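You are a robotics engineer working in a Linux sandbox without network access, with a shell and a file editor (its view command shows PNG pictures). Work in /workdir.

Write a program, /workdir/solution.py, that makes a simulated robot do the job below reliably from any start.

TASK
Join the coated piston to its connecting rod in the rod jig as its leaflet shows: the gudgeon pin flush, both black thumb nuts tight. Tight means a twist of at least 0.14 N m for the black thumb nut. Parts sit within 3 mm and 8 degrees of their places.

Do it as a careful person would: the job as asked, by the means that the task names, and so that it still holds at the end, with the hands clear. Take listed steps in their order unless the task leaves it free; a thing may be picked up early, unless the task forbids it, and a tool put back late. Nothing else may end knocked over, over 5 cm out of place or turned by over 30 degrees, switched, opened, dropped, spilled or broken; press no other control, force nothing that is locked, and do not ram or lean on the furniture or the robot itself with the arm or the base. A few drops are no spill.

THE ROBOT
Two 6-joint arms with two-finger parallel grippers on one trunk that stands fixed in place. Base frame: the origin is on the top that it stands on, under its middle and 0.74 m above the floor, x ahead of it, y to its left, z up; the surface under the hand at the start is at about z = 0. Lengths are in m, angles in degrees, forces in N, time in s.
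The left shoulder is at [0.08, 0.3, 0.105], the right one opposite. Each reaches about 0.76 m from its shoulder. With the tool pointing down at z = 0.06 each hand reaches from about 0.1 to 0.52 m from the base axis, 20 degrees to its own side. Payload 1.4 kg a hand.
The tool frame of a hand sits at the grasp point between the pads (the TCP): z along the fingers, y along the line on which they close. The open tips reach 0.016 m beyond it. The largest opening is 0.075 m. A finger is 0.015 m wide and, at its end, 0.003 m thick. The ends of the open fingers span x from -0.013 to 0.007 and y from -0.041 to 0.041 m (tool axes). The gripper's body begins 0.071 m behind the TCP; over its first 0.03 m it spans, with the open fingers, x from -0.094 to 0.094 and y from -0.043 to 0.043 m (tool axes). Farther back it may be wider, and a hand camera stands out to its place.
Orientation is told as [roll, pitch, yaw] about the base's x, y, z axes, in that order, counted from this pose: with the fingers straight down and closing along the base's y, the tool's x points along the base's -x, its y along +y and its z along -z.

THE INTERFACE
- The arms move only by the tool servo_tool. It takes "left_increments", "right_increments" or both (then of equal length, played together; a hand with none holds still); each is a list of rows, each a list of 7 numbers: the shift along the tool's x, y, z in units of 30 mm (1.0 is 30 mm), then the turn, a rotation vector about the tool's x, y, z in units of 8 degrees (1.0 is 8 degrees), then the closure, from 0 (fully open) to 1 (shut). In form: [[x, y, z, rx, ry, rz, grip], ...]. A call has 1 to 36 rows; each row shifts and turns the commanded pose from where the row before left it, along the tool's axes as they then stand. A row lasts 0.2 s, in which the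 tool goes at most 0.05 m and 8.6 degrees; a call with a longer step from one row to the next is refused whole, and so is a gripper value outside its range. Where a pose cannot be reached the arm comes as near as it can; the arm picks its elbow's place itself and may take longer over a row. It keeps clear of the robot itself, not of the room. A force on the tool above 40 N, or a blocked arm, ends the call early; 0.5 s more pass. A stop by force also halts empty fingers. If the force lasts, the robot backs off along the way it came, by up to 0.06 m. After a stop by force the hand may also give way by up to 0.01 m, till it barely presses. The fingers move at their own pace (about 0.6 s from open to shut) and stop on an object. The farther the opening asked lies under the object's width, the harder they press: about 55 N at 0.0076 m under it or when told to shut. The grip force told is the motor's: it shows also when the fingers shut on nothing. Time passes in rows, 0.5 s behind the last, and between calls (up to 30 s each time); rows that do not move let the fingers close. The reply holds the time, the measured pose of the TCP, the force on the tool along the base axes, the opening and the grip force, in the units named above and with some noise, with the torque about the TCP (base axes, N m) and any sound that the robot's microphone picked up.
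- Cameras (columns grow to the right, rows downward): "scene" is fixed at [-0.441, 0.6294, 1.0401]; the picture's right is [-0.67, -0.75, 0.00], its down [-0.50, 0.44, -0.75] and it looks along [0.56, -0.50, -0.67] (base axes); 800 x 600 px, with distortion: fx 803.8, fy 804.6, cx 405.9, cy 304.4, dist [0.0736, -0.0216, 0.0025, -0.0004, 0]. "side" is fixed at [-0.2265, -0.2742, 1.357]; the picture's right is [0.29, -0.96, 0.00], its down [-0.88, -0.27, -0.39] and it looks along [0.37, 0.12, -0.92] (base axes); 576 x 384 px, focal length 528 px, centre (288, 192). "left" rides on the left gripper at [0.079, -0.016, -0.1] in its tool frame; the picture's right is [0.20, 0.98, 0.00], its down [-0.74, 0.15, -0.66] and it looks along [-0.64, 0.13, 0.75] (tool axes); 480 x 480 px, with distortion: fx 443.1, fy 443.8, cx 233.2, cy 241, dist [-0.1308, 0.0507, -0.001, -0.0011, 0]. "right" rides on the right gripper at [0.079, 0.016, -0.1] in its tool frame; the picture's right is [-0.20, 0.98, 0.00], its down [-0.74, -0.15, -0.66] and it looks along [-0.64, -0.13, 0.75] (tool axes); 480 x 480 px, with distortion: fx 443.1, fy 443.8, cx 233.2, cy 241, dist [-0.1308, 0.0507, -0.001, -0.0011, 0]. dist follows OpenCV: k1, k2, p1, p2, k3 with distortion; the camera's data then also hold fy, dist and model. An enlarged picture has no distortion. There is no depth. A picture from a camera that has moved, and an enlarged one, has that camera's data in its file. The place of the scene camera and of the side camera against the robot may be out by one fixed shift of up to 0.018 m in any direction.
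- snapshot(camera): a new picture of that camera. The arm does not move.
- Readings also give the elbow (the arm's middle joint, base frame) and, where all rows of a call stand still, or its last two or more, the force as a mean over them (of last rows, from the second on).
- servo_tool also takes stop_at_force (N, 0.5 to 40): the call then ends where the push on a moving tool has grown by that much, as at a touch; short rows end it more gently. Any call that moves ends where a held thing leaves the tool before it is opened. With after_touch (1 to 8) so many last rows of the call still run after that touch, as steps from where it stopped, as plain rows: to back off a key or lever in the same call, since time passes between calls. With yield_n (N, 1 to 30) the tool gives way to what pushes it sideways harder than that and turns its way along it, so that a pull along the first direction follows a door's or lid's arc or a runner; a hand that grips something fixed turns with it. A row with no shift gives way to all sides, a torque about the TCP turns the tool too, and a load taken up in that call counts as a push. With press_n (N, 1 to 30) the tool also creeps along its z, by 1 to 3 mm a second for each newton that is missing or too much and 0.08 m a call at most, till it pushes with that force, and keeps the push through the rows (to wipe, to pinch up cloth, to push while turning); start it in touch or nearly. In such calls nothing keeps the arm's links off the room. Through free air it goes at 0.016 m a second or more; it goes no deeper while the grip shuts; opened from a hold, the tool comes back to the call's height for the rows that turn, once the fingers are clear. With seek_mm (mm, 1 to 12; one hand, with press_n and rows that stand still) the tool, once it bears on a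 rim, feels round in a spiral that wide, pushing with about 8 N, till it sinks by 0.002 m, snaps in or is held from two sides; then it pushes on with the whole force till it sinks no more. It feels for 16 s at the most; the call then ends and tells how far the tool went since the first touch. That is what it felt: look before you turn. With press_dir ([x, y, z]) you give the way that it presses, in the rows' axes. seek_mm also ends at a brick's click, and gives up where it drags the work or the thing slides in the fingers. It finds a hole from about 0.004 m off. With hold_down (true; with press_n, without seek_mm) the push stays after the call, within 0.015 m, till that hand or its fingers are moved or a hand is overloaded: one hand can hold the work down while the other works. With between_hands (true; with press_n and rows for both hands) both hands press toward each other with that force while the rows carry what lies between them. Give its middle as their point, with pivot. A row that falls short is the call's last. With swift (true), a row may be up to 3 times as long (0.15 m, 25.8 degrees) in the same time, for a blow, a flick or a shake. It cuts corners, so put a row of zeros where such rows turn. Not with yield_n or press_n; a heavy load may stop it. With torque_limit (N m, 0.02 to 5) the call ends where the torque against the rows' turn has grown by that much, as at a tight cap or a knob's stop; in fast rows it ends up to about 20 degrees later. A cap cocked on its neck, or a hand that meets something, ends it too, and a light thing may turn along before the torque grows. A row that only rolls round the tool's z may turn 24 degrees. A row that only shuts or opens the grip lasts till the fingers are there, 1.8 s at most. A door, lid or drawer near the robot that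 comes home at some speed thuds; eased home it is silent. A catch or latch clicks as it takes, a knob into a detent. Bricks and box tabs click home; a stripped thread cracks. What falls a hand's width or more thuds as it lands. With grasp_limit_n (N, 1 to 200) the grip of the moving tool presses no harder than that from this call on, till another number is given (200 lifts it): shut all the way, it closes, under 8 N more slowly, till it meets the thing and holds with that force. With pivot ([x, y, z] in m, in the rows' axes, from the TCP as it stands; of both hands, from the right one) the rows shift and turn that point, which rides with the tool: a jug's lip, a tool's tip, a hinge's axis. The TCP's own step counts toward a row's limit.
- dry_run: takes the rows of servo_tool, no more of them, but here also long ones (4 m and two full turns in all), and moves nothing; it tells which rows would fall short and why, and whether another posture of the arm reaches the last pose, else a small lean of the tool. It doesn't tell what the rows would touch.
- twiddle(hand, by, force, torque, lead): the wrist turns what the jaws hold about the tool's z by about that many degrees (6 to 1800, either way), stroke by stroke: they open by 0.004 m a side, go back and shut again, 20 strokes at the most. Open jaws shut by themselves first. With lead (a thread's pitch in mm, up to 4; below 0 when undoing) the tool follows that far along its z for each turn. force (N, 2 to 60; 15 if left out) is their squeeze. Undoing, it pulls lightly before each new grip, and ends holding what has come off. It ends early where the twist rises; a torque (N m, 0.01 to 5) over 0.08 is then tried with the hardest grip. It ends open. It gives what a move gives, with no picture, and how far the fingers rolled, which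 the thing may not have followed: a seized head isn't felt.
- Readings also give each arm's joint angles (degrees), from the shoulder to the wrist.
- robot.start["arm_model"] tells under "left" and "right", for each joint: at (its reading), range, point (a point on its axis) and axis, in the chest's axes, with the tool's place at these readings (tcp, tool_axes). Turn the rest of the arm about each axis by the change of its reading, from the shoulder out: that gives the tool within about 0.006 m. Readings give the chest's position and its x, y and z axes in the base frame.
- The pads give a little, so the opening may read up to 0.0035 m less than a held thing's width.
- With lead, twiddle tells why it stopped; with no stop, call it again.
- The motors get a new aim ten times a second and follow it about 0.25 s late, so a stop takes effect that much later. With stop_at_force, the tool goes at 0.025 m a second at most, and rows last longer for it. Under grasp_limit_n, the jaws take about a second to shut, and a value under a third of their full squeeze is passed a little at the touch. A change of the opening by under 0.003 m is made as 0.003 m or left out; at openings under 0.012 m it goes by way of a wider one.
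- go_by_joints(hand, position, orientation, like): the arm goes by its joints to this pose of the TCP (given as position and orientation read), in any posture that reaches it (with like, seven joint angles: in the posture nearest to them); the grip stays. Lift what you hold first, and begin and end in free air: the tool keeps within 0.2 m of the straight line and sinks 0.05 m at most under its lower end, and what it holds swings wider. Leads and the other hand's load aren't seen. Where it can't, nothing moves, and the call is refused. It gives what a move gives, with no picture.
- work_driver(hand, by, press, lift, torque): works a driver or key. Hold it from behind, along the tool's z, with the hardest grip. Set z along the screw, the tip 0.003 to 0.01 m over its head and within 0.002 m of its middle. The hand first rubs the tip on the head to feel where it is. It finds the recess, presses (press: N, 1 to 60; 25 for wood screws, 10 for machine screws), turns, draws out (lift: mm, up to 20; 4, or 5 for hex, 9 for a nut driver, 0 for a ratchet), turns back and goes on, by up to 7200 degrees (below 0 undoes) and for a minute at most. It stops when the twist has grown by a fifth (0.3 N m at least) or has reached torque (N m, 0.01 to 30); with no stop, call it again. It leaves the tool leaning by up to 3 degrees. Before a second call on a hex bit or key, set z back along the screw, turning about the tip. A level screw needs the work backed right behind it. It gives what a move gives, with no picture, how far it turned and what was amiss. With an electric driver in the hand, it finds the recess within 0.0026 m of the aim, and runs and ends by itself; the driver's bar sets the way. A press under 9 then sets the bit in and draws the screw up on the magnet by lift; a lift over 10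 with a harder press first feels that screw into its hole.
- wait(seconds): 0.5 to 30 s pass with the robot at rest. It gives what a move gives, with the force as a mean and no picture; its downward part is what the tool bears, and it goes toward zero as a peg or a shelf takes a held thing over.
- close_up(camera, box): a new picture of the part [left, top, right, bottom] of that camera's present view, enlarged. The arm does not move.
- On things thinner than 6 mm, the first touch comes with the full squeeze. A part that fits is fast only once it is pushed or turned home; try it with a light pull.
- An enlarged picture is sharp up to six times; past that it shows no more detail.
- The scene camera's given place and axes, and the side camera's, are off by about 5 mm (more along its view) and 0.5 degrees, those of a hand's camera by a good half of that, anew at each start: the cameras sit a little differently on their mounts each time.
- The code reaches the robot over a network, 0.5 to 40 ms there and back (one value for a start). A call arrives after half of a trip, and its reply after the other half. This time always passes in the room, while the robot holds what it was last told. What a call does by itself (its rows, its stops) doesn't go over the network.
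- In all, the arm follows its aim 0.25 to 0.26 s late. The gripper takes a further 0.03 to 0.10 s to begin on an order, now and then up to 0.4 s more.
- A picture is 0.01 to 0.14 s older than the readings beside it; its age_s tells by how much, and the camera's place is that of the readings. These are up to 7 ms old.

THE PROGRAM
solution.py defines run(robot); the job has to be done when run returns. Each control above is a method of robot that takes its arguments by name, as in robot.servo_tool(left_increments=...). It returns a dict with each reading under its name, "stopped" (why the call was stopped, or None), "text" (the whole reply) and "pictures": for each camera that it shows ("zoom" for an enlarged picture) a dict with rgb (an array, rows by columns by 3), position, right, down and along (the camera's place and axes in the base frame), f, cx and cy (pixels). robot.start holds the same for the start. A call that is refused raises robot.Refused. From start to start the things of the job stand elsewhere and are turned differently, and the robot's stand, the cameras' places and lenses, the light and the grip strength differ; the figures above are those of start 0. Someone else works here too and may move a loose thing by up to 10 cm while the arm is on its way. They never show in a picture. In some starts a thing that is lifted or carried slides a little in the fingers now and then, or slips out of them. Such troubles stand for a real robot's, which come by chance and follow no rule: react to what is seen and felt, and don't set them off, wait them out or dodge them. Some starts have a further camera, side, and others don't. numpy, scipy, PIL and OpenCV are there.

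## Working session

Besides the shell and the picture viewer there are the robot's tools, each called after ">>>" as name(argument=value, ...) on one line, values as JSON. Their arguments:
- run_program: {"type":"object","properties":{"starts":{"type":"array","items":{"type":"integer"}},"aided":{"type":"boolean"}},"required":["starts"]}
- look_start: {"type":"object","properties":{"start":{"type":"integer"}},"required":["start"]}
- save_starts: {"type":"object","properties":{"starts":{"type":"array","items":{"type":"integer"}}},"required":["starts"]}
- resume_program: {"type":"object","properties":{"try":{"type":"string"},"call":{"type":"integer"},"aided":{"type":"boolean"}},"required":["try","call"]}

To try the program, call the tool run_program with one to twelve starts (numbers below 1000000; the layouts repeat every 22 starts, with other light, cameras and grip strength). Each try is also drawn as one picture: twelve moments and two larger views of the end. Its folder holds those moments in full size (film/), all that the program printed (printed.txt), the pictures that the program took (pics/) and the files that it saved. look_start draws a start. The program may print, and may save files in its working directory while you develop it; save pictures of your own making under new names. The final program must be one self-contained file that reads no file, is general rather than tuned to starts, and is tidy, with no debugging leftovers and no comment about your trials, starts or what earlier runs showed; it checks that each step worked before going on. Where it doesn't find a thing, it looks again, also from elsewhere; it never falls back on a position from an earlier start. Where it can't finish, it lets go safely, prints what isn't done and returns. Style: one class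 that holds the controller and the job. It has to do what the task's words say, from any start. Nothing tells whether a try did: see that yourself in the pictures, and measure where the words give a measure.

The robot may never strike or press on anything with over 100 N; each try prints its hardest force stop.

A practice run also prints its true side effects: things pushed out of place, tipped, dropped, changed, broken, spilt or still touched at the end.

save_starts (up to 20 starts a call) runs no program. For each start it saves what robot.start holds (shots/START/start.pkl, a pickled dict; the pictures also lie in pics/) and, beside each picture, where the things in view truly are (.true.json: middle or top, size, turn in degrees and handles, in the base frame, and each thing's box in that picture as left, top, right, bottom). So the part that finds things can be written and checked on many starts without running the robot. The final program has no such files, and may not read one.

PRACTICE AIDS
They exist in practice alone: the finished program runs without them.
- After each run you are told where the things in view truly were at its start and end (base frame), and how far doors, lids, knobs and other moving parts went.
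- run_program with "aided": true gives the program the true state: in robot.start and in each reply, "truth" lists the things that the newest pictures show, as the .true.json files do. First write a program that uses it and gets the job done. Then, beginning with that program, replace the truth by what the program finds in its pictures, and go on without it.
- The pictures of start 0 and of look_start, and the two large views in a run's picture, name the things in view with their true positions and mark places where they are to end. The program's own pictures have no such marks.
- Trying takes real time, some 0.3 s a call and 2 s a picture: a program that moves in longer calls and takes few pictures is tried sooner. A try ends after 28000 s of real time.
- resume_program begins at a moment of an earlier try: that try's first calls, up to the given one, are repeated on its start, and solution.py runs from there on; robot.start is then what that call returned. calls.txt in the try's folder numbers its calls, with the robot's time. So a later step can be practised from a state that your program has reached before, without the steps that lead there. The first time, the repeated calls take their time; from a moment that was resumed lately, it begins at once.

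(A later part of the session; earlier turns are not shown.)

```bash
cd /workdir && sed -n 1130,1530p solution.py
```

```text
            with suppress(self.robot.Refused):
                self.note(self.robot.go_by_joints(hand=hand, position=tool[:3, 3].tolist(), orientation=orientation.tolist(),
                                                  like=list(self.readings[hand + '_joint angles'])))
            arm.command = aim

    def rows(self, hand, start, aims):
        tools = forward(ARM_BASE[hand], np.array([start, *aims]))
        steps = inverse(tools[:-1]) @ tools[1:]
        return [[*(step[:3, 3] / 0.03).tolist(), *(rotation_vector(step) / DEG / 8).tolist(), self.arms[hand].grip]
                for step in steps]

    def play(self, hand, aims, **options):
        """Sends the arm through joint aims, given as readings; tells whether it ran them all."""
        arm = self.arms[hand]
        self.anchor(hand)
        path = [arm.command]
        for aim in np.clip(aims, JOINT_LOW, JOINT_HIGH):
            step = np.abs(self.rows(hand, path[-1], [aim])[0][:6])
            count = int(max(np.linalg.norm(step[:3]) / 1.5, np.linalg.norm(step[3:]))) + 1
            path += list(np.linspace(path[-1], aim, count + 1)[1:])
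        for first in range(1, len(path), 36):
            aims = path[first:first + 36]
            reply = self.note(self.robot.servo_tool(**{hand + '_increments': self.rows(hand, arm.command, aims)}, **options))
            arm.command = aims[-1]
            if reply['stopped'] or any('out of reach' in key for key in reply):
                arm.command = None
                return False
        return True

    def sag(self, hand, joints):
        """How much an arm's aims have to lie beyond where it is to rest: what its load needs and what has been learnt."""
        arm = self.arms[hand]
        if not arm.load:
            return arm.sag
        middle = carry(forward(arm.base, joints) @ arm.hold, arm.load.shape.middle)
        return arm.sag + KINDS[arm.load.kind].weight * joint_effects(arm.base, joints, middle)[2] / STIFFNESS

    def glide(self, hand, path, free=True, push=0, **options):
        """Follows a row of joint angles, leading each joint by its friction and a push; in free air it learns their sag."""
        arm, aims = self.arms[hand], []
        last = self.joints(hand)
        for joints in path:
            moving = np.abs(joints - last) > 0.08 * DEG
            arm.sides, last = np.where(moving, np.sign(joints - last), arm.sides), np.where(moving, joints, last)
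            trailing = np.abs(path[-1] - last) > 0.08 * DEG
            rest = joints - self.offsets(hand) + self.sag(hand, joints)
            aims.append(rest + push + arm.sides * np.where(moving | trailing, LAG, PRELOAD))
        goal = path[-1] - self.offsets(hand)
        if not self.play(hand, [*aims, aims[-1], aims[-1], rest + arm.sides * PRELOAD], **options):
            return False
        learning = 0.4 * moving * (free | (BREAKS == 0) & (len(path) == 1) & ~np.any(push))
        arm.sag = np.clip(arm.sag + learning * np.clip(goal - arm.read, -DEG, DEG), -MOST_SAG, MOST_SAG)
        return True

    def glide_afresh(self, hand, path):
        """Glides from a newly set command, so that the small errors of many rows don't add up."""
        self.arms[hand].command = None
        return self.glide(hand, path)

    def pulse(self, hand, wanted):
        """Breaks some joints loose for one small step, and learns from it how large a pulse that takes."""
        arm = self.arms[hand]
        self.anchor(hand)
        before, sign, which = arm.read, np.sign(wanted), ((wanted < 0).astype(int), np.arange(6))
        rest = np.where(BREAKS, before + self.sag(hand, self.joints(hand)), arm.command)
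        excess = wanted / PULSE_GAIN / np.hypot(1, PULSE_GROWTH * wanted)
        done = self.play(hand, [rest + sign * arm.breaks[which] + excess, rest + wanted / 2])
        moved = sign * (arm.read - before)
        least = np.where(moved < 0.04 * DEG, 0.1, -0.15) * BREAKS
        change = np.clip(0.5 * (np.abs(wanted) - moved) / PULSE_GAIN, least, 0.3 * BREAKS)
        arm.breaks[which] = np.clip(arm.breaks[which] + change * np.abs(sign), 0, 2.5 * BREAKS)
        return done

    def error(self, hand, goal, point, tolerance):
        """How far a point of the tool is from where a pose has it, in tolerances along and about the jig's axes."""
        return self.scales(tolerance) @ gap_at(point, self.tool(hand), goal)

    def scales(self, tolerance):
        return block_diag(*[self.jig.pose[:3, :3].T] * 2) / tolerance[:, None]

    def settle(self, hand, goal, point, tolerance, free=True, tries=20):
        """Brings the tool to a pose by pulses; tells whether it got there. It gives up where longer steps fall short."""
        arm, held_up = self.arms[hand], 0
        learnt = arm.breaks.copy(), arm.sag
        for _ in range(tries):
            gap, start = self.error(hand, goal, point, tolerance), self.joints(hand)
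            if np.linalg.norm(gap) < 1 or held_up > 2 * free:
                break
            wanted = steadiest_move(self.scales(tolerance) @ joint_effects(arm.base, start, point), gap)
            if np.abs(wanted).max() > DEG or np.abs(wanted[BREAKS == 0]).max() > 0.15 * DEG:
                wanted *= np.abs(wanted) > BREAKS / 3
                held_up += 3 * (not self.glide(hand, [start + wanted], free))
                held_up += np.abs(start + wanted - self.joints(hand)).max() > 0.8 * DEG
            else:
                held_up += 3 * (not self.pulse(hand, wanted * (BREAKS > 0)))
        there = np.linalg.norm(self.error(hand, goal, point, tolerance)) < 1
        if not there and (held_up > 2 or not free):
            arm.breaks, arm.sag = learnt
        return there

    def advance(self, hand, goal, point, tolerance, free, way, force):
        """Takes a short step along a way, with a force added if it sticks; tells whether the tool came on."""
        def left():
            return gap_at(point, self.tool(hand), goal)[:3] @ way

        enough = max(1.2 * MM, left() - MM)
        self.settle(hand, goal, point, tolerance, free, 16 if free else 8)
        if left() > enough and force:
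            push = force * way @ joint_effects(self.arms[hand].base, self.joints(hand), point)[:3] / STIFFNESS
            self.shift(hand, goal, 8 * MM, False, push)
        return left() < enough

    def straight(self, hand, goal, length):
        """Tool poses on the straight line to a goal, about a length apart."""
        start = self.tool(hand)
        twist = pose_twist(inverse(start) @ goal)
        count = int(np.linalg.norm(twist * FINE_WEIGHTS) / length) + 1
        return np.array([start @ twist_pose(twist * k / count) for k in range(1, count + 1)])

    def shift(self, hand, goal, length=4 * MM, free=True, push=0):
        """Glides on a straight line to a pose of the tool, about a length a row."""
        path = backward(self.arms[hand].base, self.straight(hand, goal, length))
        return (self.margin(hand, path) > -3).all() and self.glide(hand, path, free, push)

    def set_grip(self, hand, opening, **options):
        arm = self.arms[hand]
        self.anchor(hand)
        arm.grip = float(np.clip(1 - opening / WIDEST, 0, 1))
        self.play(hand, [arm.command] * 3, **options)

    # ------------------------------------------------------------ keeping clear

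    def bodies(self, hand):
        arm = self.arms[hand]
        return arm_bodies(hand, arm.base, self.joints(hand), arm.opening)

    def trunk(self):
        shift = np.mean([arm.errors[SHIFT] for arm in self.arms.values()], axis=0)
        return [(MAST, frame(shift))] + [(BASE_PLATE, arm.base) for arm in self.arms.values()]

    def things(self, *without):
        """The jig and the parts, as far as they have been found, as bodies."""
        return [(thing.shape, thing.pose) for thing in [self.jig, *self.parts]
                if thing.pose is not None and not any(thing is other for other in without)]

    def obstacles(self, hand, limit=0.03, without=(), others=None):
        """The distance field of what a hand keeps from; others stand for the other arm. The robot shies from itself."""
        mast, *plates = self.trunk()
        things = [*self.room.values(), *plates, *self.things(self.arms[hand].load, *without)]
        robot = [mast, *(self.bodies(OTHER[hand]) if others is None else others)]
        fields = (distance_field(body_points(things, 2 * MM), limit),
                  distance_field(body_points(robot, 10 * MM), limit, SHYNESS))
        return lambda points, caution: np.minimum(*(field(points, caution) for field in fields))

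    def clearance(self, hand, joints, obstacles, opening, close=False):
        """For each set of joint angles, how far the arm keeps from obstacles, the table and itself.

        Close to the work, the load is left out, the fingertips may come nearer to the table, and the room counts the
        less the farther it is from them."""
        arm = self.arms[hand]
        frames = link_frames(arm.base, np.nan_to_num(joints))
        bodies = hand_bodies(np.eye(4), opening) + [(CAMERA_BODY[hand], np.eye(4))]
        links = np.concatenate([carry(frames[k], points) for k, points in LINK_POINTS.items()], axis=1)
        if close:
            fine, coarse = body_points(bodies[:2], 3 * MM), body_points(bodies[:2], 4.5 * MM)
            groups = [(fine[fine[:, 2] > -8 * MM], 1), (coarse[coarse[:, 2] < -8 * MM], 1.6),
                      (body_points(bodies[2:], 8 * MM), 2.5)]
        else:
            bodies += [(arm.load.shape, arm.hold)] if arm.load else []
            groups = [(body_points(bodies, 14 * MM), 1)]
        room = [np.linalg.norm(frames[4][:, :2, 3] - arm.base[:2, 3], axis=1) - 0.07]
        groups = [(carry(frames[-1], points), caution) for points, caution in groups]
        for points, caution in groups + [(links, 1 + 4 * close)]:
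            room += [obstacles(points, caution).min(1), (points[..., 2].min(1) + close * 1.7 * MM) / caution]
        for link, length, radius in ((0, 0.14, 0.06), (1, 0.29, 0.055)):
            local = carry(inverse(frames[link]) @ frames[-1], body_points(bodies, 0.03))
            local[..., 2] -= np.clip(local[..., 2], 0, length)
            room.append(np.linalg.norm(local, axis=2).min(1) - radius)
        return np.min(room, axis=0)

    def route(self, hand, goal, margin):
        """A clear way through the air to some joint angles, as joint angles in short steps, or None."""
        start, opening, obstacles = self.joints(hand), self.arms[hand].opening, self.obstacles(hand)
        ends = np.array([start, goal])
        room = self.clearance(hand, ends, obstacles, opening)
        tight = room - 0.2 * np.abs(room) - MM

        def clear(joints):
            away = np.abs((joints[:, None] - ends) * LEVERS).sum(2)
            needed = np.minimum((tight + 0.1 * away).min(1), margin)
            return (self.clearance(hand, joints, obstacles, opening) >= needed)

        nodes, refused = ends, []
        for spread in (0, 8, 15, 25, 40):
            shares = self.rng.choice([0, 0, 0.25, 0.5, 0.75, 1, 1], (4 * spread, 1))
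            lifts = self.rng.uniform(0, 1, (4 * spread, 6)) * [0, -1.5, -1, 1, 0, 0]
            new = start + shares * (goal - start) + spread * DEG * (lifts + self.rng.normal(0, 0.5, lifts.shape))
            new = new[self.margin(hand, new) > 2]
            nodes = np.r_[nodes, new[clear(new)]] if len(new) else nodes
            lengths = np.linalg.norm((nodes[:, None] - nodes) * LEVERS, axis=2) + 0.01
            for _ in range(60):
                for a, b in refused:
                    lengths[a, b] = lengths[b, a] = 0
                before = dijkstra(lengths, indices=1, return_predecessors=True)[1]
                if before[0] < 0:
                    break
                legs, a = {}, 0
                while a != 1:
                    legs[a, before[a]] = joint_steps(nodes[a], nodes[before[a]], 0.02)
                    a = before[a]
                blocked = [leg for leg, steps in legs.items() if not clear(steps).all()]
                if not blocked:
                    return np.concatenate([joint_steps(nodes[a], nodes[b], 0.06) for a, b in legs])
                refused += blocked
        return None

    def travel(self, hand, goal):
        if np.abs(goal - self.joints(hand)).max() < 1.5 * DEG:
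            return True
        for margin in (0.025, 0.025, 0.015, 0.008):
            path = self.route(hand, goal, margin)
            if path is not None and self.glide_afresh(hand, path):
                return True
        return False

    def viewpoints(self, hand, point, distances, elevations, count=1500, others=None):
        """Joint angles from which the hand's camera has a point in clear view, above the fingers."""
        arm = self.arms[hand]
        angles = np.c_[self.rng.uniform(-180, 180, count), 90 - self.rng.uniform(*elevations, count),
                       self.rng.uniform(-180, 180, count)]
        cameras = np.tile(np.eye(4), (count, 1, 1))
        cameras[:, :3, :3] = Rotation.from_euler('ZYZ', angles, degrees=True).as_matrix() @ DOWN
        cameras[:, :3, 3] = point - cameras[:, :3, 2] * self.rng.uniform(*distances, (count, 1))
        joints = backward(arm.base, cameras @ turned(EX, -11) @ inverse(arm.mount))
        joints = joints[self.margin(hand, joints) > 5]
        return joints[self.clearance(hand, joints, self.obstacles(hand, others=others), arm.opening) > 0.025]

    # ------------------------------------------------------------ looking

    def find_mount(self, hand):
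        """Where a hand's camera truly sits on the tool, from how it sees the fingers."""
        view, tool = make_view(self.robot.start['pictures'][hand]), read_tool(self.robot.start, hand)
        *fingers, palm = hand_bodies(tool, self.arms[hand].opening, SEEN_FINGERS)
        guesses = np.array(list(product((-5, 0, 5), (-5, 0, 5), (-12, -4, 4, 12)))) * MM
        fits = [fit([view], fingers, [palm], view.pose, spread([3, 3, 5], 0.12), (22, 14, 8, 5, 3, 3),
                    view.pose @ frame(guess) @ inverse(view.pose), 4) for guess in guesses]
        return inverse(max(fits, key=lambda each: each.score).move @ tool) @ view.pose

    def picture(self, camera, around=None, size=None):
        """A view from a camera, whole or enlarged to a size round a point."""
        self.loosen()
        if around is None:
            view = make_view(self.robot.snapshot(camera=camera)['pictures'][camera])
            self.wood.setdefault(camera, wood_hue(view))
            self.lenses[camera] = Record(camera=camera, pose=view.pose, focal=view.focal, centre=view.centre, size=view.size)
        else:
            whole = self.lenses[camera]
            self.place_view(whole)
            half = np.clip(size * pixels_per_metre(whole, around) / 2, whole.size[0] / 12, whole.size[1] / 2 - 1)
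            middle = np.clip(project(whole, around), half, whole.size - 1 - half)
            box = np.r_[middle - half, middle + half].round().astype(int).tolist()
            view = make_view(self.robot.close_up(camera=camera, box=box)['pictures']['zoom'])
        view.camera = camera
        self.place_view(view)
        return view

    def place_view(self, view):
        """Gives a new view its camera's true pose, as far as it is known, and what of the robot may hide things."""
        view.screens = self.trunk() + [(shape, pose) for hand in HANDS for shape, pose in self.bodies(hand)
                                       if shape is not CAMERA_BODY.get(view.camera)]
        if view.camera in HANDS:
            view.pose = self.tool(view.camera) @ self.arms[view.camera].mount

    # ------------------------------------------------------------ one Kalman filter for the arms, cameras and parts

    def allot(self, spreads):
        """Makes room in the covariance for some further errors."""
        start = len(self.doubt)
        self.doubt = block_diag(self.doubt, np.diag(np.square(spreads)))
        return slice(start, len(self.doubt))

    def tool_effects(self, hand, point):
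        """How a point of a hand moves and turns for each of the errors."""
        arm, effects = self.arms[hand], np.zeros((6, len(self.doubt)))
        joints = joint_effects(arm.base, self.joints(hand), point)
        effects[:, arm.slot] = np.c_[joints, joints, np.eye(6, 3), np.zeros((6, 6))]
        return effects

    def camera_effects(self, hand, point):
        effects = self.tool_effects(hand, point)
        effects[:, self.arms[hand].slot][:, MOUNT] = twist_effects(self.tool(hand), point)
        return effects

    def thing_effects(self, thing, point):
        effects = np.zeros((6, len(self.doubt)))
        for hand, arm in self.arms.items():
            if arm.load is thing:
                effects = self.tool_effects(hand, point)
        effects[:, thing.slot] = twist_effects(thing.pose, point)
        return effects

    def fade(self, slot, kept, spreads):
        """Forgets a share of what was learnt about some errors, which have these spreads when nothing is known."""
        self.doubt[:, slot] *= kept
        self.doubt[slot] = (self.doubt[slot].T * kept).T
        self.doubt[slot, slot] += np.diag((1 - kept ** 2) * np.square(spreads))

    def loosen(self):
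        """Forgets what was learnt about the joints' play, as far as they have moved since."""
        for arm in self.arms.values():
            moved, kept = np.abs(arm.read - arm.sighted), np.ones(len(ARM_DOUBT))
            if moved.max() > 0.1 * DEG:
                kept[PLAY] = np.exp(-(moved + 0.3 * moved.max()) / (6 * DEG) - 0.02)
                self.fade(arm.slot, kept, ARM_DOUBT)
                arm.errors, arm.sighted = arm.errors * kept, arm.read
        self.note(self.readings)

    def jostle(self, part, kept):
        """Allows for a part that is in place having moved within its play."""
        place = self.jig.pose @ part.place
        part.pose = place @ twist_pose(kept * pose_twist(inverse(place) @ part.pose))
        self.fade(part.slot, kept, KINDS[part.kind].play)

    def unsettle(self, part, millimetres, degrees, axes=None, anew=False):
        """Allows for a part having moved by about so much, along and about some axes through its middle."""
        middle = carry(part.pose, part.shape.middle)
        moves = np.linalg.solve(twist_effects(part.pose, middle), twist_effects(frame(middle, axes), middle))
        moves = moves * spread(millimetres, degrees)
        if anew:
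            self.doubt[part.slot] = self.doubt[:, part.slot] = 0
        self.doubt[part.slot, part.slot] += moves @ moves.T

    def correct(self, change):
        for part in self.parts:
            if part.pose is not None:
                part.pose = part.pose @ twist_pose(change[part.slot])
        for thing, hand in product([self.jig, *self.parts], HANDS):
            thing.biases[hand].value += change[thing.biases[hand].slot]
        for hand, arm in self.arms.items():
            arm.errors = arm.errors + change[arm.slot]
            arm.base = frame(arm.errors[SHIFT]) @ ARM_BASE[hand]
            arm.mount = twist_pose(arm.errors[MOUNT]) @ arm.given_mount
            if arm.load:
                arm.hold = arm.hold @ twist_pose(change[arm.load.slot])
        self.note(self.readings)

    def sight(self, view, thing):
        """Fits a thing to a view and learns from it; tells whether it was there, or None if it could not show.

        A fit has a bias that stays while the thing is seen from the same side. A part that is not yet in place and
        not quite where it should be is taken to have slid, if it fits well nearby."""
        middle, screens = carry(thing.pose, thing.shape.middle), self.things(thing)
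        count = len(visible_edges(view, [(thing.shape, thing.pose)], screens, 4)[0])
        if count < max(25, 0.25 * min(pixels_per_metre(view, middle) * thing.shape.radius, 200)):
            return None
        bias, sight = thing.biases[view.camera], unit(view.pose[:3, 3] - middle) @ thing.pose[:3, :3]
        kept = np.exp(-angle_between(sight, bias.sight) / 20 - abs(np.log(count / bias.count)) - 0.005)
        self.fade(bias.slot, kept, np.ones(6))
        bias.value, bias.sight, bias.count = kept * bias.value, sight, count
        effects = self.thing_effects(thing, middle) - self.camera_effects(view.camera, middle)
        slack = np.sqrt(np.diag(effects @ self.doubt @ effects.T))
        effects[:, bias.slot] = root = square_root(blur(view, [(thing.shape, thing.pose)], screens, middle, spread(3, 3)))

        def seeming():
            return frame(middle) @ twist_pose(root @ bias.value) @ frame(-middle) @ thing.pose

        prior = effects @ self.doubt @ effects.T
        result = locate(view, thing.shape, seeming(), screens, prior, np.minimum(slack, np.sqrt(np.diag(prior))), self.rng)
        if thing.place is None and (result.score < LEAST_SCORE or result.twist @ np.linalg.solve(prior, result.twist) > 25):
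            wider = prior + np.diag(spread(3, 3) ** 2)
            other = locate(view, thing.shape, seeming(), screens, wider, np.sqrt(np.diag(wider)), self.rng)
            if other.score > max(LEAST_SCORE, result.score + 0.03) and other.count > max(25, count / 2):
                self.unsettle(thing, 3, 3)
                prior, result = wider, other
        if result.score < LEAST_SCORE - 0.04:
            return False
        seen = inverse(view.pose) @ result.move @ seeming()
        for _ in range(3):
            self.correct(self.doubt @ effects.T @ np.linalg.solve(prior, gap_at(middle, seeming(), view.pose @ seen)))
            self.place_view(view)
        gain = self.doubt @ effects.T @ np.linalg.inv(prior)
        self.doubt = self.doubt - gain @ (prior - result.covariance) @ gain.T
        return True

    def take_bearings(self, hand):
        """Learns where a hand's camera is from the jig in a whole picture; tells whether the jig was there."""
        return self.sight(self.picture(hand), self.jig)

    def enlarge(self, hand, part, mates):
        """A view of a part in which the jig and some mates have been sighted. Where most of these don't fit, the camera
        is not where it seems to be, and takes its bearings anew."""
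        for again in (False, True):
            view = self.picture(hand, carry(part.pose, part.shape.middle), 2 * part.shape.radius + 0.05)
            fits = [self.sight(view, thing) for thing in [self.jig, *mates]]
            if again or fits.count(False) <= max(1, fits.count(True) - 1):
                return view
            slot = self.arms[hand].slot
            self.doubt[slot, slot][PLAY, PLAY] += np.eye(6) * (0.5 * DEG) ** 2
            self.take_bearings(hand)

    def look_at(self, hand, part, mates=()):
```

```bash
cd /workdir && sed -n 1530,1940p solution.py
```

```text
    def look_at(self, hand, part, mates=()):
        return self.sight(self.enlarge(hand, part, mates), part)

    # ------------------------------------------------------------ finding the jig and what stands round it

    def jig_in(self, view):
        """The pose of the jig in a view from afar, or None."""
        bench = silhouette(view, [(mesh(block(150, 480, -400, 150, 0, 100)), np.eye(4))]) & ~silhouette(view, view.screens)
        colours = colour_maps(view, self.wood[view.camera])
        spots = blob_spots(view, colours['green'] * bench, 0.05, 0.055, 4)
        spots += blob_spots(view, colours['grey'] * bench, 0.1, 0, 5)
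        poses = [frame(spot * [1, 1, 0]) @ turned(EZ, yaw) for spot in spots for yaw in range(-30, 31, 10)]
        fits = search(view, JIG, poses, [], FLAT, 0.05)
        if not fits or fits[0].score < LEAST_SCORE or fits[0].count < 120:
            return None
        spot, yaw = ray_at_height(view, project(view, fits[0].pose[:3, 3]), 0), rotation_vector(fits[0].pose)[2]
        return frame(spot) @ turned(EZ, yaw / DEG)

    def find_jig(self):
        """Finds the jig, and the leaflet beside it, from afar; the arms swing aside till both show clearly."""
        clearest = -1
        for swing in (25, 0, -35):
            for hand, side in zip(HANDS, (1, -1)):
                self.travel(hand, PARKED + [side * swing * DEG, 0, 0, 0, 0, 0])
            for camera in sorted(self.robot.start['pictures'], key=lambda camera: camera in HANDS):
                if self.jig.pose is None or camera not in HANDS:
                    view = self.picture(camera)
                    jig = self.jig_in(view)
                    clearness, leaflet = (-1, None) if jig is None else self.leaflet_in(view, jig)
                    if clearness > clearest:
                        clearest, self.jig.pose = clearness, jig
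                        self.room.update(furniture=(FURNITURE, jig), leaflet=leaflet)
                    if clearest > 0.55:
                        return
        if self.jig.pose is None:
            raise Trouble('the jig was not found')

    def leaflet_in(self, view, jig):
        """How clearly a view from afar shows the leaflet, and the room to leave for it: a whole strip if it is not seen."""
        poses = [jig @ frame((0.2, y, 0)) @ turned(EZ, yaw) for y in (-0.1, 0, 0.1) for yaw in range(-8, 9, 2)]
        white = colour_maps(view, self.wood[view.camera])['white']
        covered = silhouette(view, view.screens, 4)
        fits = search(view, LEAFLET, poses, [], FLAT * [1, 1, 0.1, 0.2, 0.2, 1], 0.06, 6)
        for each in fits:
            each.shown, each.colour, each.around = colour_match(view, white, LEAFLET, each.pose, covered)
        best = max(fits, key=lambda each: each.score * np.sqrt(each.shown) * (each.colour - each.around + 0.1))
        if best.score < 0.5 or best.shown < 0.25 or best.colour < max(0.5, best.around) or abs(best.pose[2, 3]) > 0.06:
            return 0, (LEAFLET_ZONE, jig)
        return best.score * best.shown, (LEAFLET_ROOM, lowered(view.pose[:3, 3], LEAFLET, best.pose))

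    def find_tray(self, view):
        """Looks for the tray beside the jig, in each view that shows more of its outline than those before."""
        usual = self.jig.pose @ frame((-0.08, -0.2, 0))
        shown = len(visible_edges(view, [(TRAY, usual)], [], 4)[0])
        if shown > max(60, self.tray_shown):
            best = search(view, TRAY, [usual @ turned(EZ, yaw) for yaw in range(-6, 7, 3)], [], FLAT, 0.04)[0]
            if best.score > 0.55:
                self.room['tray'], self.tray_shown = (TRAY, lowered(view.pose[:3, 3], TRAY, best.pose)), shown

    def park(self, hand):
        return self.travel(hand, PARKED)

    def calibrating_views(self, hand, count=5):
        """Looks at the jig from postures as unlike each other as may be, view by view."""
        options = self.viewpoints(hand, carry(self.jig.pose, JIG.middle), (0.24, 0.4), (35, 90), 5000)
        tried, good = [], 0
        while good < count and len(tried) < 3 * count and len(options):
            if good:
                choice = np.argmax(np.linalg.norm(options[:, None] - tried, axis=2).min(1))
            else:
                choice = np.argmin(np.linalg.norm(options - np.median(options, axis=0), axis=1))
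            tried.append(options[choice])
            options = np.delete(options, choice, axis=0)
            if self.travel(hand, tried[-1]):
                view = self.picture(hand)
                if self.sight(view, self.jig):
                    good += 1
                    if good > 1:
                        yield view
        if good < 3:
            raise Trouble('the %s hand could not see the jig' % hand)

    def cells_shown(self, view, cells, screens):
        """Tells for each spot of the table whether a view shows it, and all round it, sharply enough."""
        points = (cells[:, None] + [[0.03, 0, 0.01], [-0.03, 0, 0.01], [0, 0.03, 0.01], [0, -0.03, 0.01]]).reshape(-1, 3)
        seen = carry(inverse(view.pose), points)
        spots = pixels(view, seen)
        shown = ((spots > 0) & (spots < view.size)).all(1) & (np.linalg.norm(seen, axis=1) < 0.5)
        shown &= unit(view.pose[:3, 3] - points)[:, 2] > 0.6
        shown[shown] = ~hidden(view, seen[shown], front_triangles(view, screens + [(POSTS, self.jig.pose)]))
        return shown.reshape(-1, 4).all(1)

    def scanning_views(self, hand, cells):
        """Takes views from above, one by one, till the hand has seen what it can of some spots of the table."""
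        arm = self.arms[hand]
        options = np.concatenate([self.viewpoints(hand, cell, (0.25, 0.42), (50, 90), 300)[:10]
                                  for cell in cells[::len(cells) // 25 + 1]] + [np.zeros((0, 6))])
        lens, shown = Record(**vars(self.lenses[hand])), np.zeros((len(options), len(cells)), bool)
        for k, tool in enumerate(forward(arm.base, options)):
            lens.pose = tool @ arm.mount
            shown[k] = self.cells_shown(lens, cells, hand_bodies(tool, arm.opening))
        while shown.any():
            choice = np.argmax(shown.sum(1))
            shown[choice] = False
            if self.travel(hand, options[choice]):
                view = self.picture(hand)
                self.sight(view, self.jig)
                shown &= ~self.cells_shown(view, cells, view.screens)
                yield view

    def table_cells(self, apart=0.1):
        """Spots of the table where a part may lie: not under the leaflet, and apart from the robot."""
        cells = carry(self.jig.pose, list(product(np.arange(-0.23, 0.27, 0.035), np.arange(-0.32, 0.32, 0.035), [0])))
        for centre in (ARM_BASE['left'], ARM_BASE['right'], np.eye(4)):
            cells = cells[np.linalg.norm(cells - centre[:3, 3], axis=1) > apart]
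        leaflet, pose = self.room['leaflet']
        beyond = (carry(inverse(pose), cells)[:, :2] > leaflet.points[:, :2].min(0)).all(1)
        beyond &= carry(inverse(pose), cells)[:, 1] < leaflet.points[:, 1].max()
        return cells[(cells[:, 0] > 0.06) & ~beyond]

    # ------------------------------------------------------------ finding the parts

    def prepare(self, view):
        """Adds to a view its colours, and marks the pixels that show known things, but for the leaflet's foot."""
        view.screens = view.screens + [(POSTS, self.jig.pose)] + self.things(self.jig)
        view.colours = colour_maps(view, self.wood[view.camera])
        leaflet, place = self.room['leaflet']
        view.known = silhouette(view, view.screens + [self.room['furniture'], (leaflet, place @ frame(0.03 * SLOPE))], 3)
        for colour in ('grey', 'white'):
            view.colours[colour] *= ~silhouette(view, [(leaflet, place)], 3)
        plate = silhouette(view, [(JIG, self.jig.pose)], 2) & ~view.known
        if plate.any():
            lines, scale = np.zeros(plate.shape, np.uint8), pixels_per_metre(view, self.jig.pose[:3, 3])
            for spot in project(view, visible_edges(view, [(JIG, self.jig.pose)], [], 2)[0]):
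                cv2.circle(lines, spot.round().astype(int), int(2 * MM * scale) + 1, 1, -1)
            differs = standing_out(view, scale) * (lines == 0)
            for colour in ('grey', 'black', 'white'):
                view.colours[colour][plate] *= differs[plate]
        for likeness in view.colours.values():
            likeness *= ~view.known

    def overlaps(self, shape, pose):
        """For the plate and the tray: its height, and how far each point of a part lies within its outline and its top."""
        for (support, place), height in (((JIG, self.jig.pose), PLATE), (self.room.get('tray', (TRAY, None)), TRAY_HEIGHT)):
            if place is not None:
                points = carry(inverse(place) @ pose, cloud(shape, 2 * MM))
                within = (support.points[:, :2].max(0) - np.abs(points[:, :2])).min(1)
                yield height * MM, within, height * MM - points[:, 2]

    def found(self, part, pose, eye):
        """Takes a pose for a loose part, slid along the line from an eye onto what it rests on.

        The leaflet cannot stand where the part lies, and is taken to be so much farther back."""
        def doubt(floor):
            overlaps = self.overlaps(part.shape, lowered(eye, part.shape, pose, floor))
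            sunk = max(np.minimum(within, below).max() for _, within, below in overlaps)
            return abs(floor - carry(pose, part.shape.points)[:, 2].min()) + 2 * max(sunk - MM, 0)

        floors = [0.0] + [height for height, within, _ in self.overlaps(part.shape, pose) if within.max() > -3 * MM]
        part.pose = lowered(eye, part.shape, pose, min(floors, key=doubt))
        self.unsettle(part, [4, 4, 0.7 if len(floors) == 1 else 3], [4, 4, 5], anew=True)
        leaflet, place = self.room['leaflet']
        x, y, z = carry(inverse(place) @ part.pose, part.shape.points).T
        behind = x - leaflet.points[:, 0].min() - z * SLOPE[0] / SLOPE[2]
        if np.abs(y).max() < leaflet.points[:, 1].max():
            self.room['leaflet'] = leaflet, place @ frame(EX * np.clip(behind.max(), 0, 0.02))

    def missing(self):
        return [part for part in self.parts if part.pose is None]

    def candidates(self, view, kind, quest):
        """Fits of a kind of part at those spots of the work area where a view shows its colour."""
        shape, fits = SHAPES[kind], []
        likeness = view.colours[KINDS[kind].colour] * silhouette(view, [(WORK_AREA, self.jig.pose)])
        for spot in blob_spots(view, likeness, shape.radius, shape.radius / 2, 5):
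            fits.append(part_fit(view, kind, lying_poses(kind, quest.rests, spot), quest.slack, 0.7 * shape.radius, 2))
        return sorted((each for each in fits if each.shown > 0.6 and each.score > 0.3 and each.merit > 0.22),
                      key=lambda each: -each.merit)

    def identify(self, hand, part, quest, pose):
        """Enlarges a supposed part; tells whether it is that one. What only may be it is noted as a hunch."""
        middle = carry(pose, part.shape.middle)
        view = self.picture(hand, middle, 2 * part.shape.radius + 0.03)
        self.prepare(view)
        best = part_fit(view, part.kind, [pose] + lying_poses(part.kind, quest.rests, middle), quest.slack, 0.012, 4)
        clear_cut = best.score > 0.57 and best.colour > best.around + 0.08
        coloured = best.score > 0.33 and best.colour > max(0.3, best.around + 0.15) and best.around < 0.3
        if best.shown < 0.5 or not (clear_cut or coloured):
            return False
        if best.score < quest.score or best.shown < quest.shown:
            self.note_hunch(hand, part, lowered(view.pose[:3, 3], part.shape, best.pose), view.pose[:3, 3])
            return False
        for kind in {other.kind for other in self.missing() if other.shape.radius > part.shape.radius}:
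            rival = part_fit(view, kind, lying_poses(kind, KINDS[kind].rests, middle), KINDS[kind].slack, 0.025, 3)
            if rival.score > LEAST_SCORE and rival.colour > 0.3 and rival.merit > 0.8 * best.merit:
                if np.linalg.norm(carry(rival.pose, SHAPES[kind].middle) - middle) < 0.6 * SHAPES[kind].radius:
                    return False
        self.found(part, best.pose, view.pose[:3, 3])
        return True

    def note_hunch(self, hand, part, pose, eye):
        hunch = Record(hand=hand, kind=part.kind, pose=pose, middle=carry(pose, part.shape.middle), eye=eye, fresh=True)
        if not any((each.hand, each.kind) == (hand, part.kind) and np.linalg.norm(each.middle - hunch.middle) < 0.02
                   for each in self.hunches):
            self.hunches.append(hunch)

    def clutter(self, hand, joints, hunch):
        """How much of a hunch a hand's camera would have mixed up with known things; its old side counts as all."""
        eye = (forward(self.arms[hand].base, joints) @ self.arms[hand].mount)[:3, 3]
        view = imagined_view(eye, hunch.middle, 0.2)
        mixed = silhouette(view, [(POSTS, self.jig.pose), *self.things(self.jig)], 8)
        old = angle_between(eye - hunch.middle, hunch.eye - hunch.middle) < 20
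        return mixed[silhouette(view, [(SHAPES[hunch.kind], hunch.pose)])].mean() + old

    def follow_up(self, hand):
        """Looks again at a hand's hunches, each from another side."""
        for hunch in self.hunches:
            parts = [part for part in self.missing() if part.kind == hunch.kind]
            if parts and hunch.hand == hand and hunch.fresh:
                hunch.fresh, options = False, self.viewpoints(hand, hunch.middle, (0.2, 0.28), (50, 90))[:60]
                if len(options) and self.travel(hand, min(options, key=lambda joints: self.clutter(hand, joints, hunch))):
                    self.take_bearings(hand)
                    self.identify(hand, parts[0], quest_for(hunch.kind, 'again'), hunch.pose)

    def examine(self, view, manner='usual'):
        """Finds those missing parts that a new view shows."""
        self.find_tray(view)
        self.prepare(view)
        for part in self.missing():
            quest = quest_for(part.kind, manner)
            likeliest = self.candidates(view, part.kind, quest)[:2]
            if any(self.identify(view.camera, part, quest, each.pose) for each in likeliest):
                self.place_view(view)
                self.prepare(view)

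    def scan(self, hand, cells, manner):
        """Looks for the missing parts at some spots of the table; gives the spots that were not seen."""
        if self.missing() and len(cells):
            for view in self.scanning_views(hand, cells):
                cells = cells[~self.cells_shown(view, cells, view.screens)]
                self.examine(view, manner)
                if manner == 'thorough':
                    self.follow_up(hand)
                if not self.missing():
                    break
        return cells

    def survey(self):
        """Finds the jig, learns both arms' errors from it and finds the parts."""
        self.find_jig()
        self.room['unseen'] = (WORK_AREA, self.jig.pose)
        cells = self.table_cells()
        for hand in HANDS:
            for view in self.calibrating_views(hand):
                cells = cells[~self.cells_shown(view, cells, view.screens)]
                self.examine(view)
            near = cells[:, 1] > (0.05 if hand == 'left' else -1)
            cells = np.r_[cells[~near], self.scan(hand, cells[near], 'usual')]
            self.park(hand)
        self.recover()

    def recover(self, spot=None):
        """Looks for the missing parts, in any turn that they can lie in: round a spot first, then all over the table."""
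        self.room['unseen'] = (WORK_AREA, self.jig.pose)
        everywhere = self.table_cells()
        near = [] if spot is None else everywhere[np.linalg.norm((everywhere - spot)[:, :2], axis=1) < 0.125]
        for cells in (near, everywhere):
            for hand in HANDS if len(near) and spot[1] > 0.05 else HANDS[::-1]:
                if self.missing() and len(cells):
                    cells = self.scan(hand, cells, 'thorough')
                    self.park(hand)
        del self.room['unseen'], self.hunches[:]

    # ------------------------------------------------------------ choosing a hold

    def ease(self, hand, tools):
        """How readily an arm takes some poses: above the table, far from its joints' ends, with the fingers pointing
        down, and unlike those with which the present step has gone wrong."""
        margins = self.margin(hand, backward(self.arms[hand].base, tools))
        ratings = 0.2 * np.minimum(margins, 15) - np.arccos(-tools[..., 2, 2].clip(-1, 1))
        for failed in self.arms[hand].failures:
            ratings -= np.sum(tools[..., :3, :3] * failed[:3, :3], axis=(-1, -2)) > 1 + 2 * np.cos(15 * DEG)
        lowest = (tools[..., 2, :3] @ HAND_CORNERS[hand].T).min(-1) + tools[..., 2, 3]
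        return np.where((margins > 2) & (lowest > 0), ratings, -np.inf)

    def rate(self, hand, tools, stop, opening, obstacles, least):
        """How well a hand gets to each of some poses at a stop and away, either backing off or by the stop's move."""
        ways = [tools] + [way for share in (1, 0.5, 0.2)
                          for way in (frame(share * stop.move) @ tools, backed(tools, share * stop.back))]
        ratings, room = self.ease(hand, np.array(ways)).min(0), np.full(len(tools), np.inf)
        for way in ways:
            left = np.isfinite(ratings) & (room > least)
            if left.any():
                joints = backward(self.arms[hand].base, way[left])
                room[left] = np.minimum(room[left], self.clearance(hand, joints, obstacles, opening, close=True))
        return np.where(room > least, ratings + np.minimum(0.65 * room / MM, 4), -np.inf)

    def best_hold(self, hand, part, holds, stops, obstacles, beaten):
        """Of some holds on a part, the best with which a hand gets to each stop and away again, or None.

        A stop is a pose of the part, the move that it leaves by, how far the empty hand backs off, the fingers' gap to
        the part and the room that they need. Each hold is first rated as if nothing were in the way, and checked only
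        when that puts it ahead."""
        alike = KINDS[part.kind].alike
        tools = np.array([stop.pose @ alike @ holds.tools[:, None] for stop in stops])
        ratings, checked = self.ease(hand, tools) + 4, np.zeros(tools.shape[:3], bool)
        while True:
            totals = holds.merits + ratings.max(2).sum(0)
            best = np.argmax(totals)
            if totals[best] <= beaten:
                return None
            turns = ratings[:, best].argmax(1)
            pending = [k for k, turn in enumerate(turns) if not checked[k, best, turn]]
            if not pending:
                return Record(hand=hand, part=part, stops=stops, rating=totals[best], width=holds.widths[best],
                              tools=alike[turns] @ holds.tools[best])
            k = pending[-1]
            hopes = holds.merits[:, None] + ratings[k] + np.delete(ratings, k, axis=0).max(2).sum(0)[:, None]
            hopes[checked[k]] = -np.inf
            batch = np.argsort(-hopes, axis=None)[:100]
            batch = np.unravel_index(batch[hopes.flat[batch] > beaten - 1e-9], hopes.shape)
            opening = holds.widths[batch[0]].max() + 2 * stops[k].gap
            ratings[k][batch] = self.rate(hand, tools[k][batch], stops[k], opening, obstacles, stops[k].room)
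            checked[k][batch] = True

    def surroundings(self, *without):
        """For each hand, what it has to keep from, but for some parts, while the other one is parked."""
        return {hand: self.obstacles(hand, 7 * MM, without, arm_bodies(other, self.arms[other].base, PARKED, WIDEST))
                for hand, other in OTHER.items()}

    def choose(self, part, holds, courses, surroundings):
        """The best hand and hold for a part, on the best of some courses of stops, or None."""
        best = None
        for hand, stops in product(HANDS, courses):
            best = self.best_hold(hand, part, holds, stops, surroundings[hand], best.rating if best else 0) or best
        return best

    def seat(self, step, gap=0.0, mate=None):
        """Where a step's part has to go, or a gap short of that, going by where one of its mates is."""
        mate = self.placed[mate or step.gates[-1].mate]
        guide = self.placed.get(GUIDES.get(mate.kind), mate)
        axes = guide.pose @ inverse(guide.place)
        return frame(mate.pose[:3, 3] - carry(axes, mate.place[:3, 3])) @ axes @ frame(step.way * gap) @ step.place

    def table_stop(self, pose):
        return Record(pose=pose, move=EZ * LIFT, back=BACK_OFF, gap=PICK_GAP, room=ROOMS[0], step=None)

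    def jig_stop(self, step, gap):
        pose = self.seat(step, gap)
        move = self.seat(step, step.run)[:3, 3] - pose[:3, 3]
        return Record(pose=pose, move=move, back=step.back, gap=RELEASE_GAP, room=ROOMS[0], step=step)

    def plan(self, part, start, goals, surroundings):
        """The best hand, hold and way to take a part from one stop to any of some in the jig, or None."""
        return self.choose(part, setting_grasps(part.kind), [[start, goal] for goal in goals], surroundings)

    def free_poses(self, part, rests):
        """Poses in which a part could lie on a free spot of the table, the roomier and more central ones rather first."""
        cells = self.table_cells(0.17)
        bodies = [*self.room.values(), *self.trunk(), *self.things(part)]
        room = distance_field(body_points(bodies, 4 * MM), 0.1)(cells + 5 * MM * EZ) - part.shape.radius
        merits = np.minimum(room, 0.04) - 0.2 * np.linalg.norm(cells - [0.26, -0.04, 0], axis=1)
        while rests and (room > 0.012).any():
            spot = cells[np.argmax(np.where(room > 0.012, merits + self.rng.normal(0, 0.015, len(cells)), -np.inf))]
            yield on_table(part.shape, turned(EZ, self.rng.uniform(0, 360)) @ rests[self.rng.integers(len(rests))], spot)

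    def plan_leg(self, part, start, poses, surroundings):
        """The best plan for moving a part to one of some poses on the table, or None. It turns by a right angle at most."""
        poses = [release_pose(part.kind, pose, start.pose) for pose in poses]
        poses = [pose for pose in poses if nearest_up(part.kind, [start.pose], pose)[2] > 0]
        for fall in FALLS.get(part.kind, [0]):
            courses = [[start, self.table_stop(frame(EZ * fall * MM) @ pose)] for pose in poses]
            plan = self.choose(part, grasps(part.kind, True), courses, surroundings)
            if plan:
                return plan
        return None

    def plan_relay(self, part, start, goals):
        """A plan to put a part down in a handy pose, from which it can be taken to a goal; failing that, in one from which
        it can be taken to a handy pose, or at all."""
        kind, surroundings, handy, options = KINDS[part.kind], self.surroundings(part), [], []
        for pose in islice(self.free_poses(part, kind.rests * 2 + kind.rare[-1:]), 90):
            onward = self.plan(part, self.table_stop(pose), goals, surroundings)
            leg = onward and self.plan_leg(part, start, [pose], surroundings)
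            handy += [pose] if onward else []
            options += [(leg.rating + 2 * onward.rating, len(options), leg)] if leg else []
            if len(options) > 4 or len(handy) > 20:
                break
        if options:
            return max(options)[2]
        for pose in islice(self.free_poses(part, kind.rests + kind.rare), 150):
            leg = self.plan_leg(part, start, [pose], surroundings)
            if leg:
                onward = self.plan_leg(part, self.table_stop(pose), handy[:6], surroundings)
                options.append((leg.rating + 2 * onward.rating if onward else 0, len(options), leg))
            if sum(option[0] > 0 for option in options) > 2:
                break
        return max(options)[2] if options else None

    def open_up(self, part, holds, stops):
        """The best plan for getting to one of some stops, or None.

        Loose parts that are in the way are moved aside first. Where it is tight even so, the stops ask for less room."""
        courses = [[stop] for stop in stops]
        for room in ROOMS:
            for stop in stops:
                stop.room = room
            for _ in range(4):
                others = [each for each in self.loose() if each is not part and not self.in_jig(each)]
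                free = self.choose(part, holds, courses, self.surroundings(part, *others))
                plan = free and self.choose(part, holds, courses, self.surroundings(part))
```

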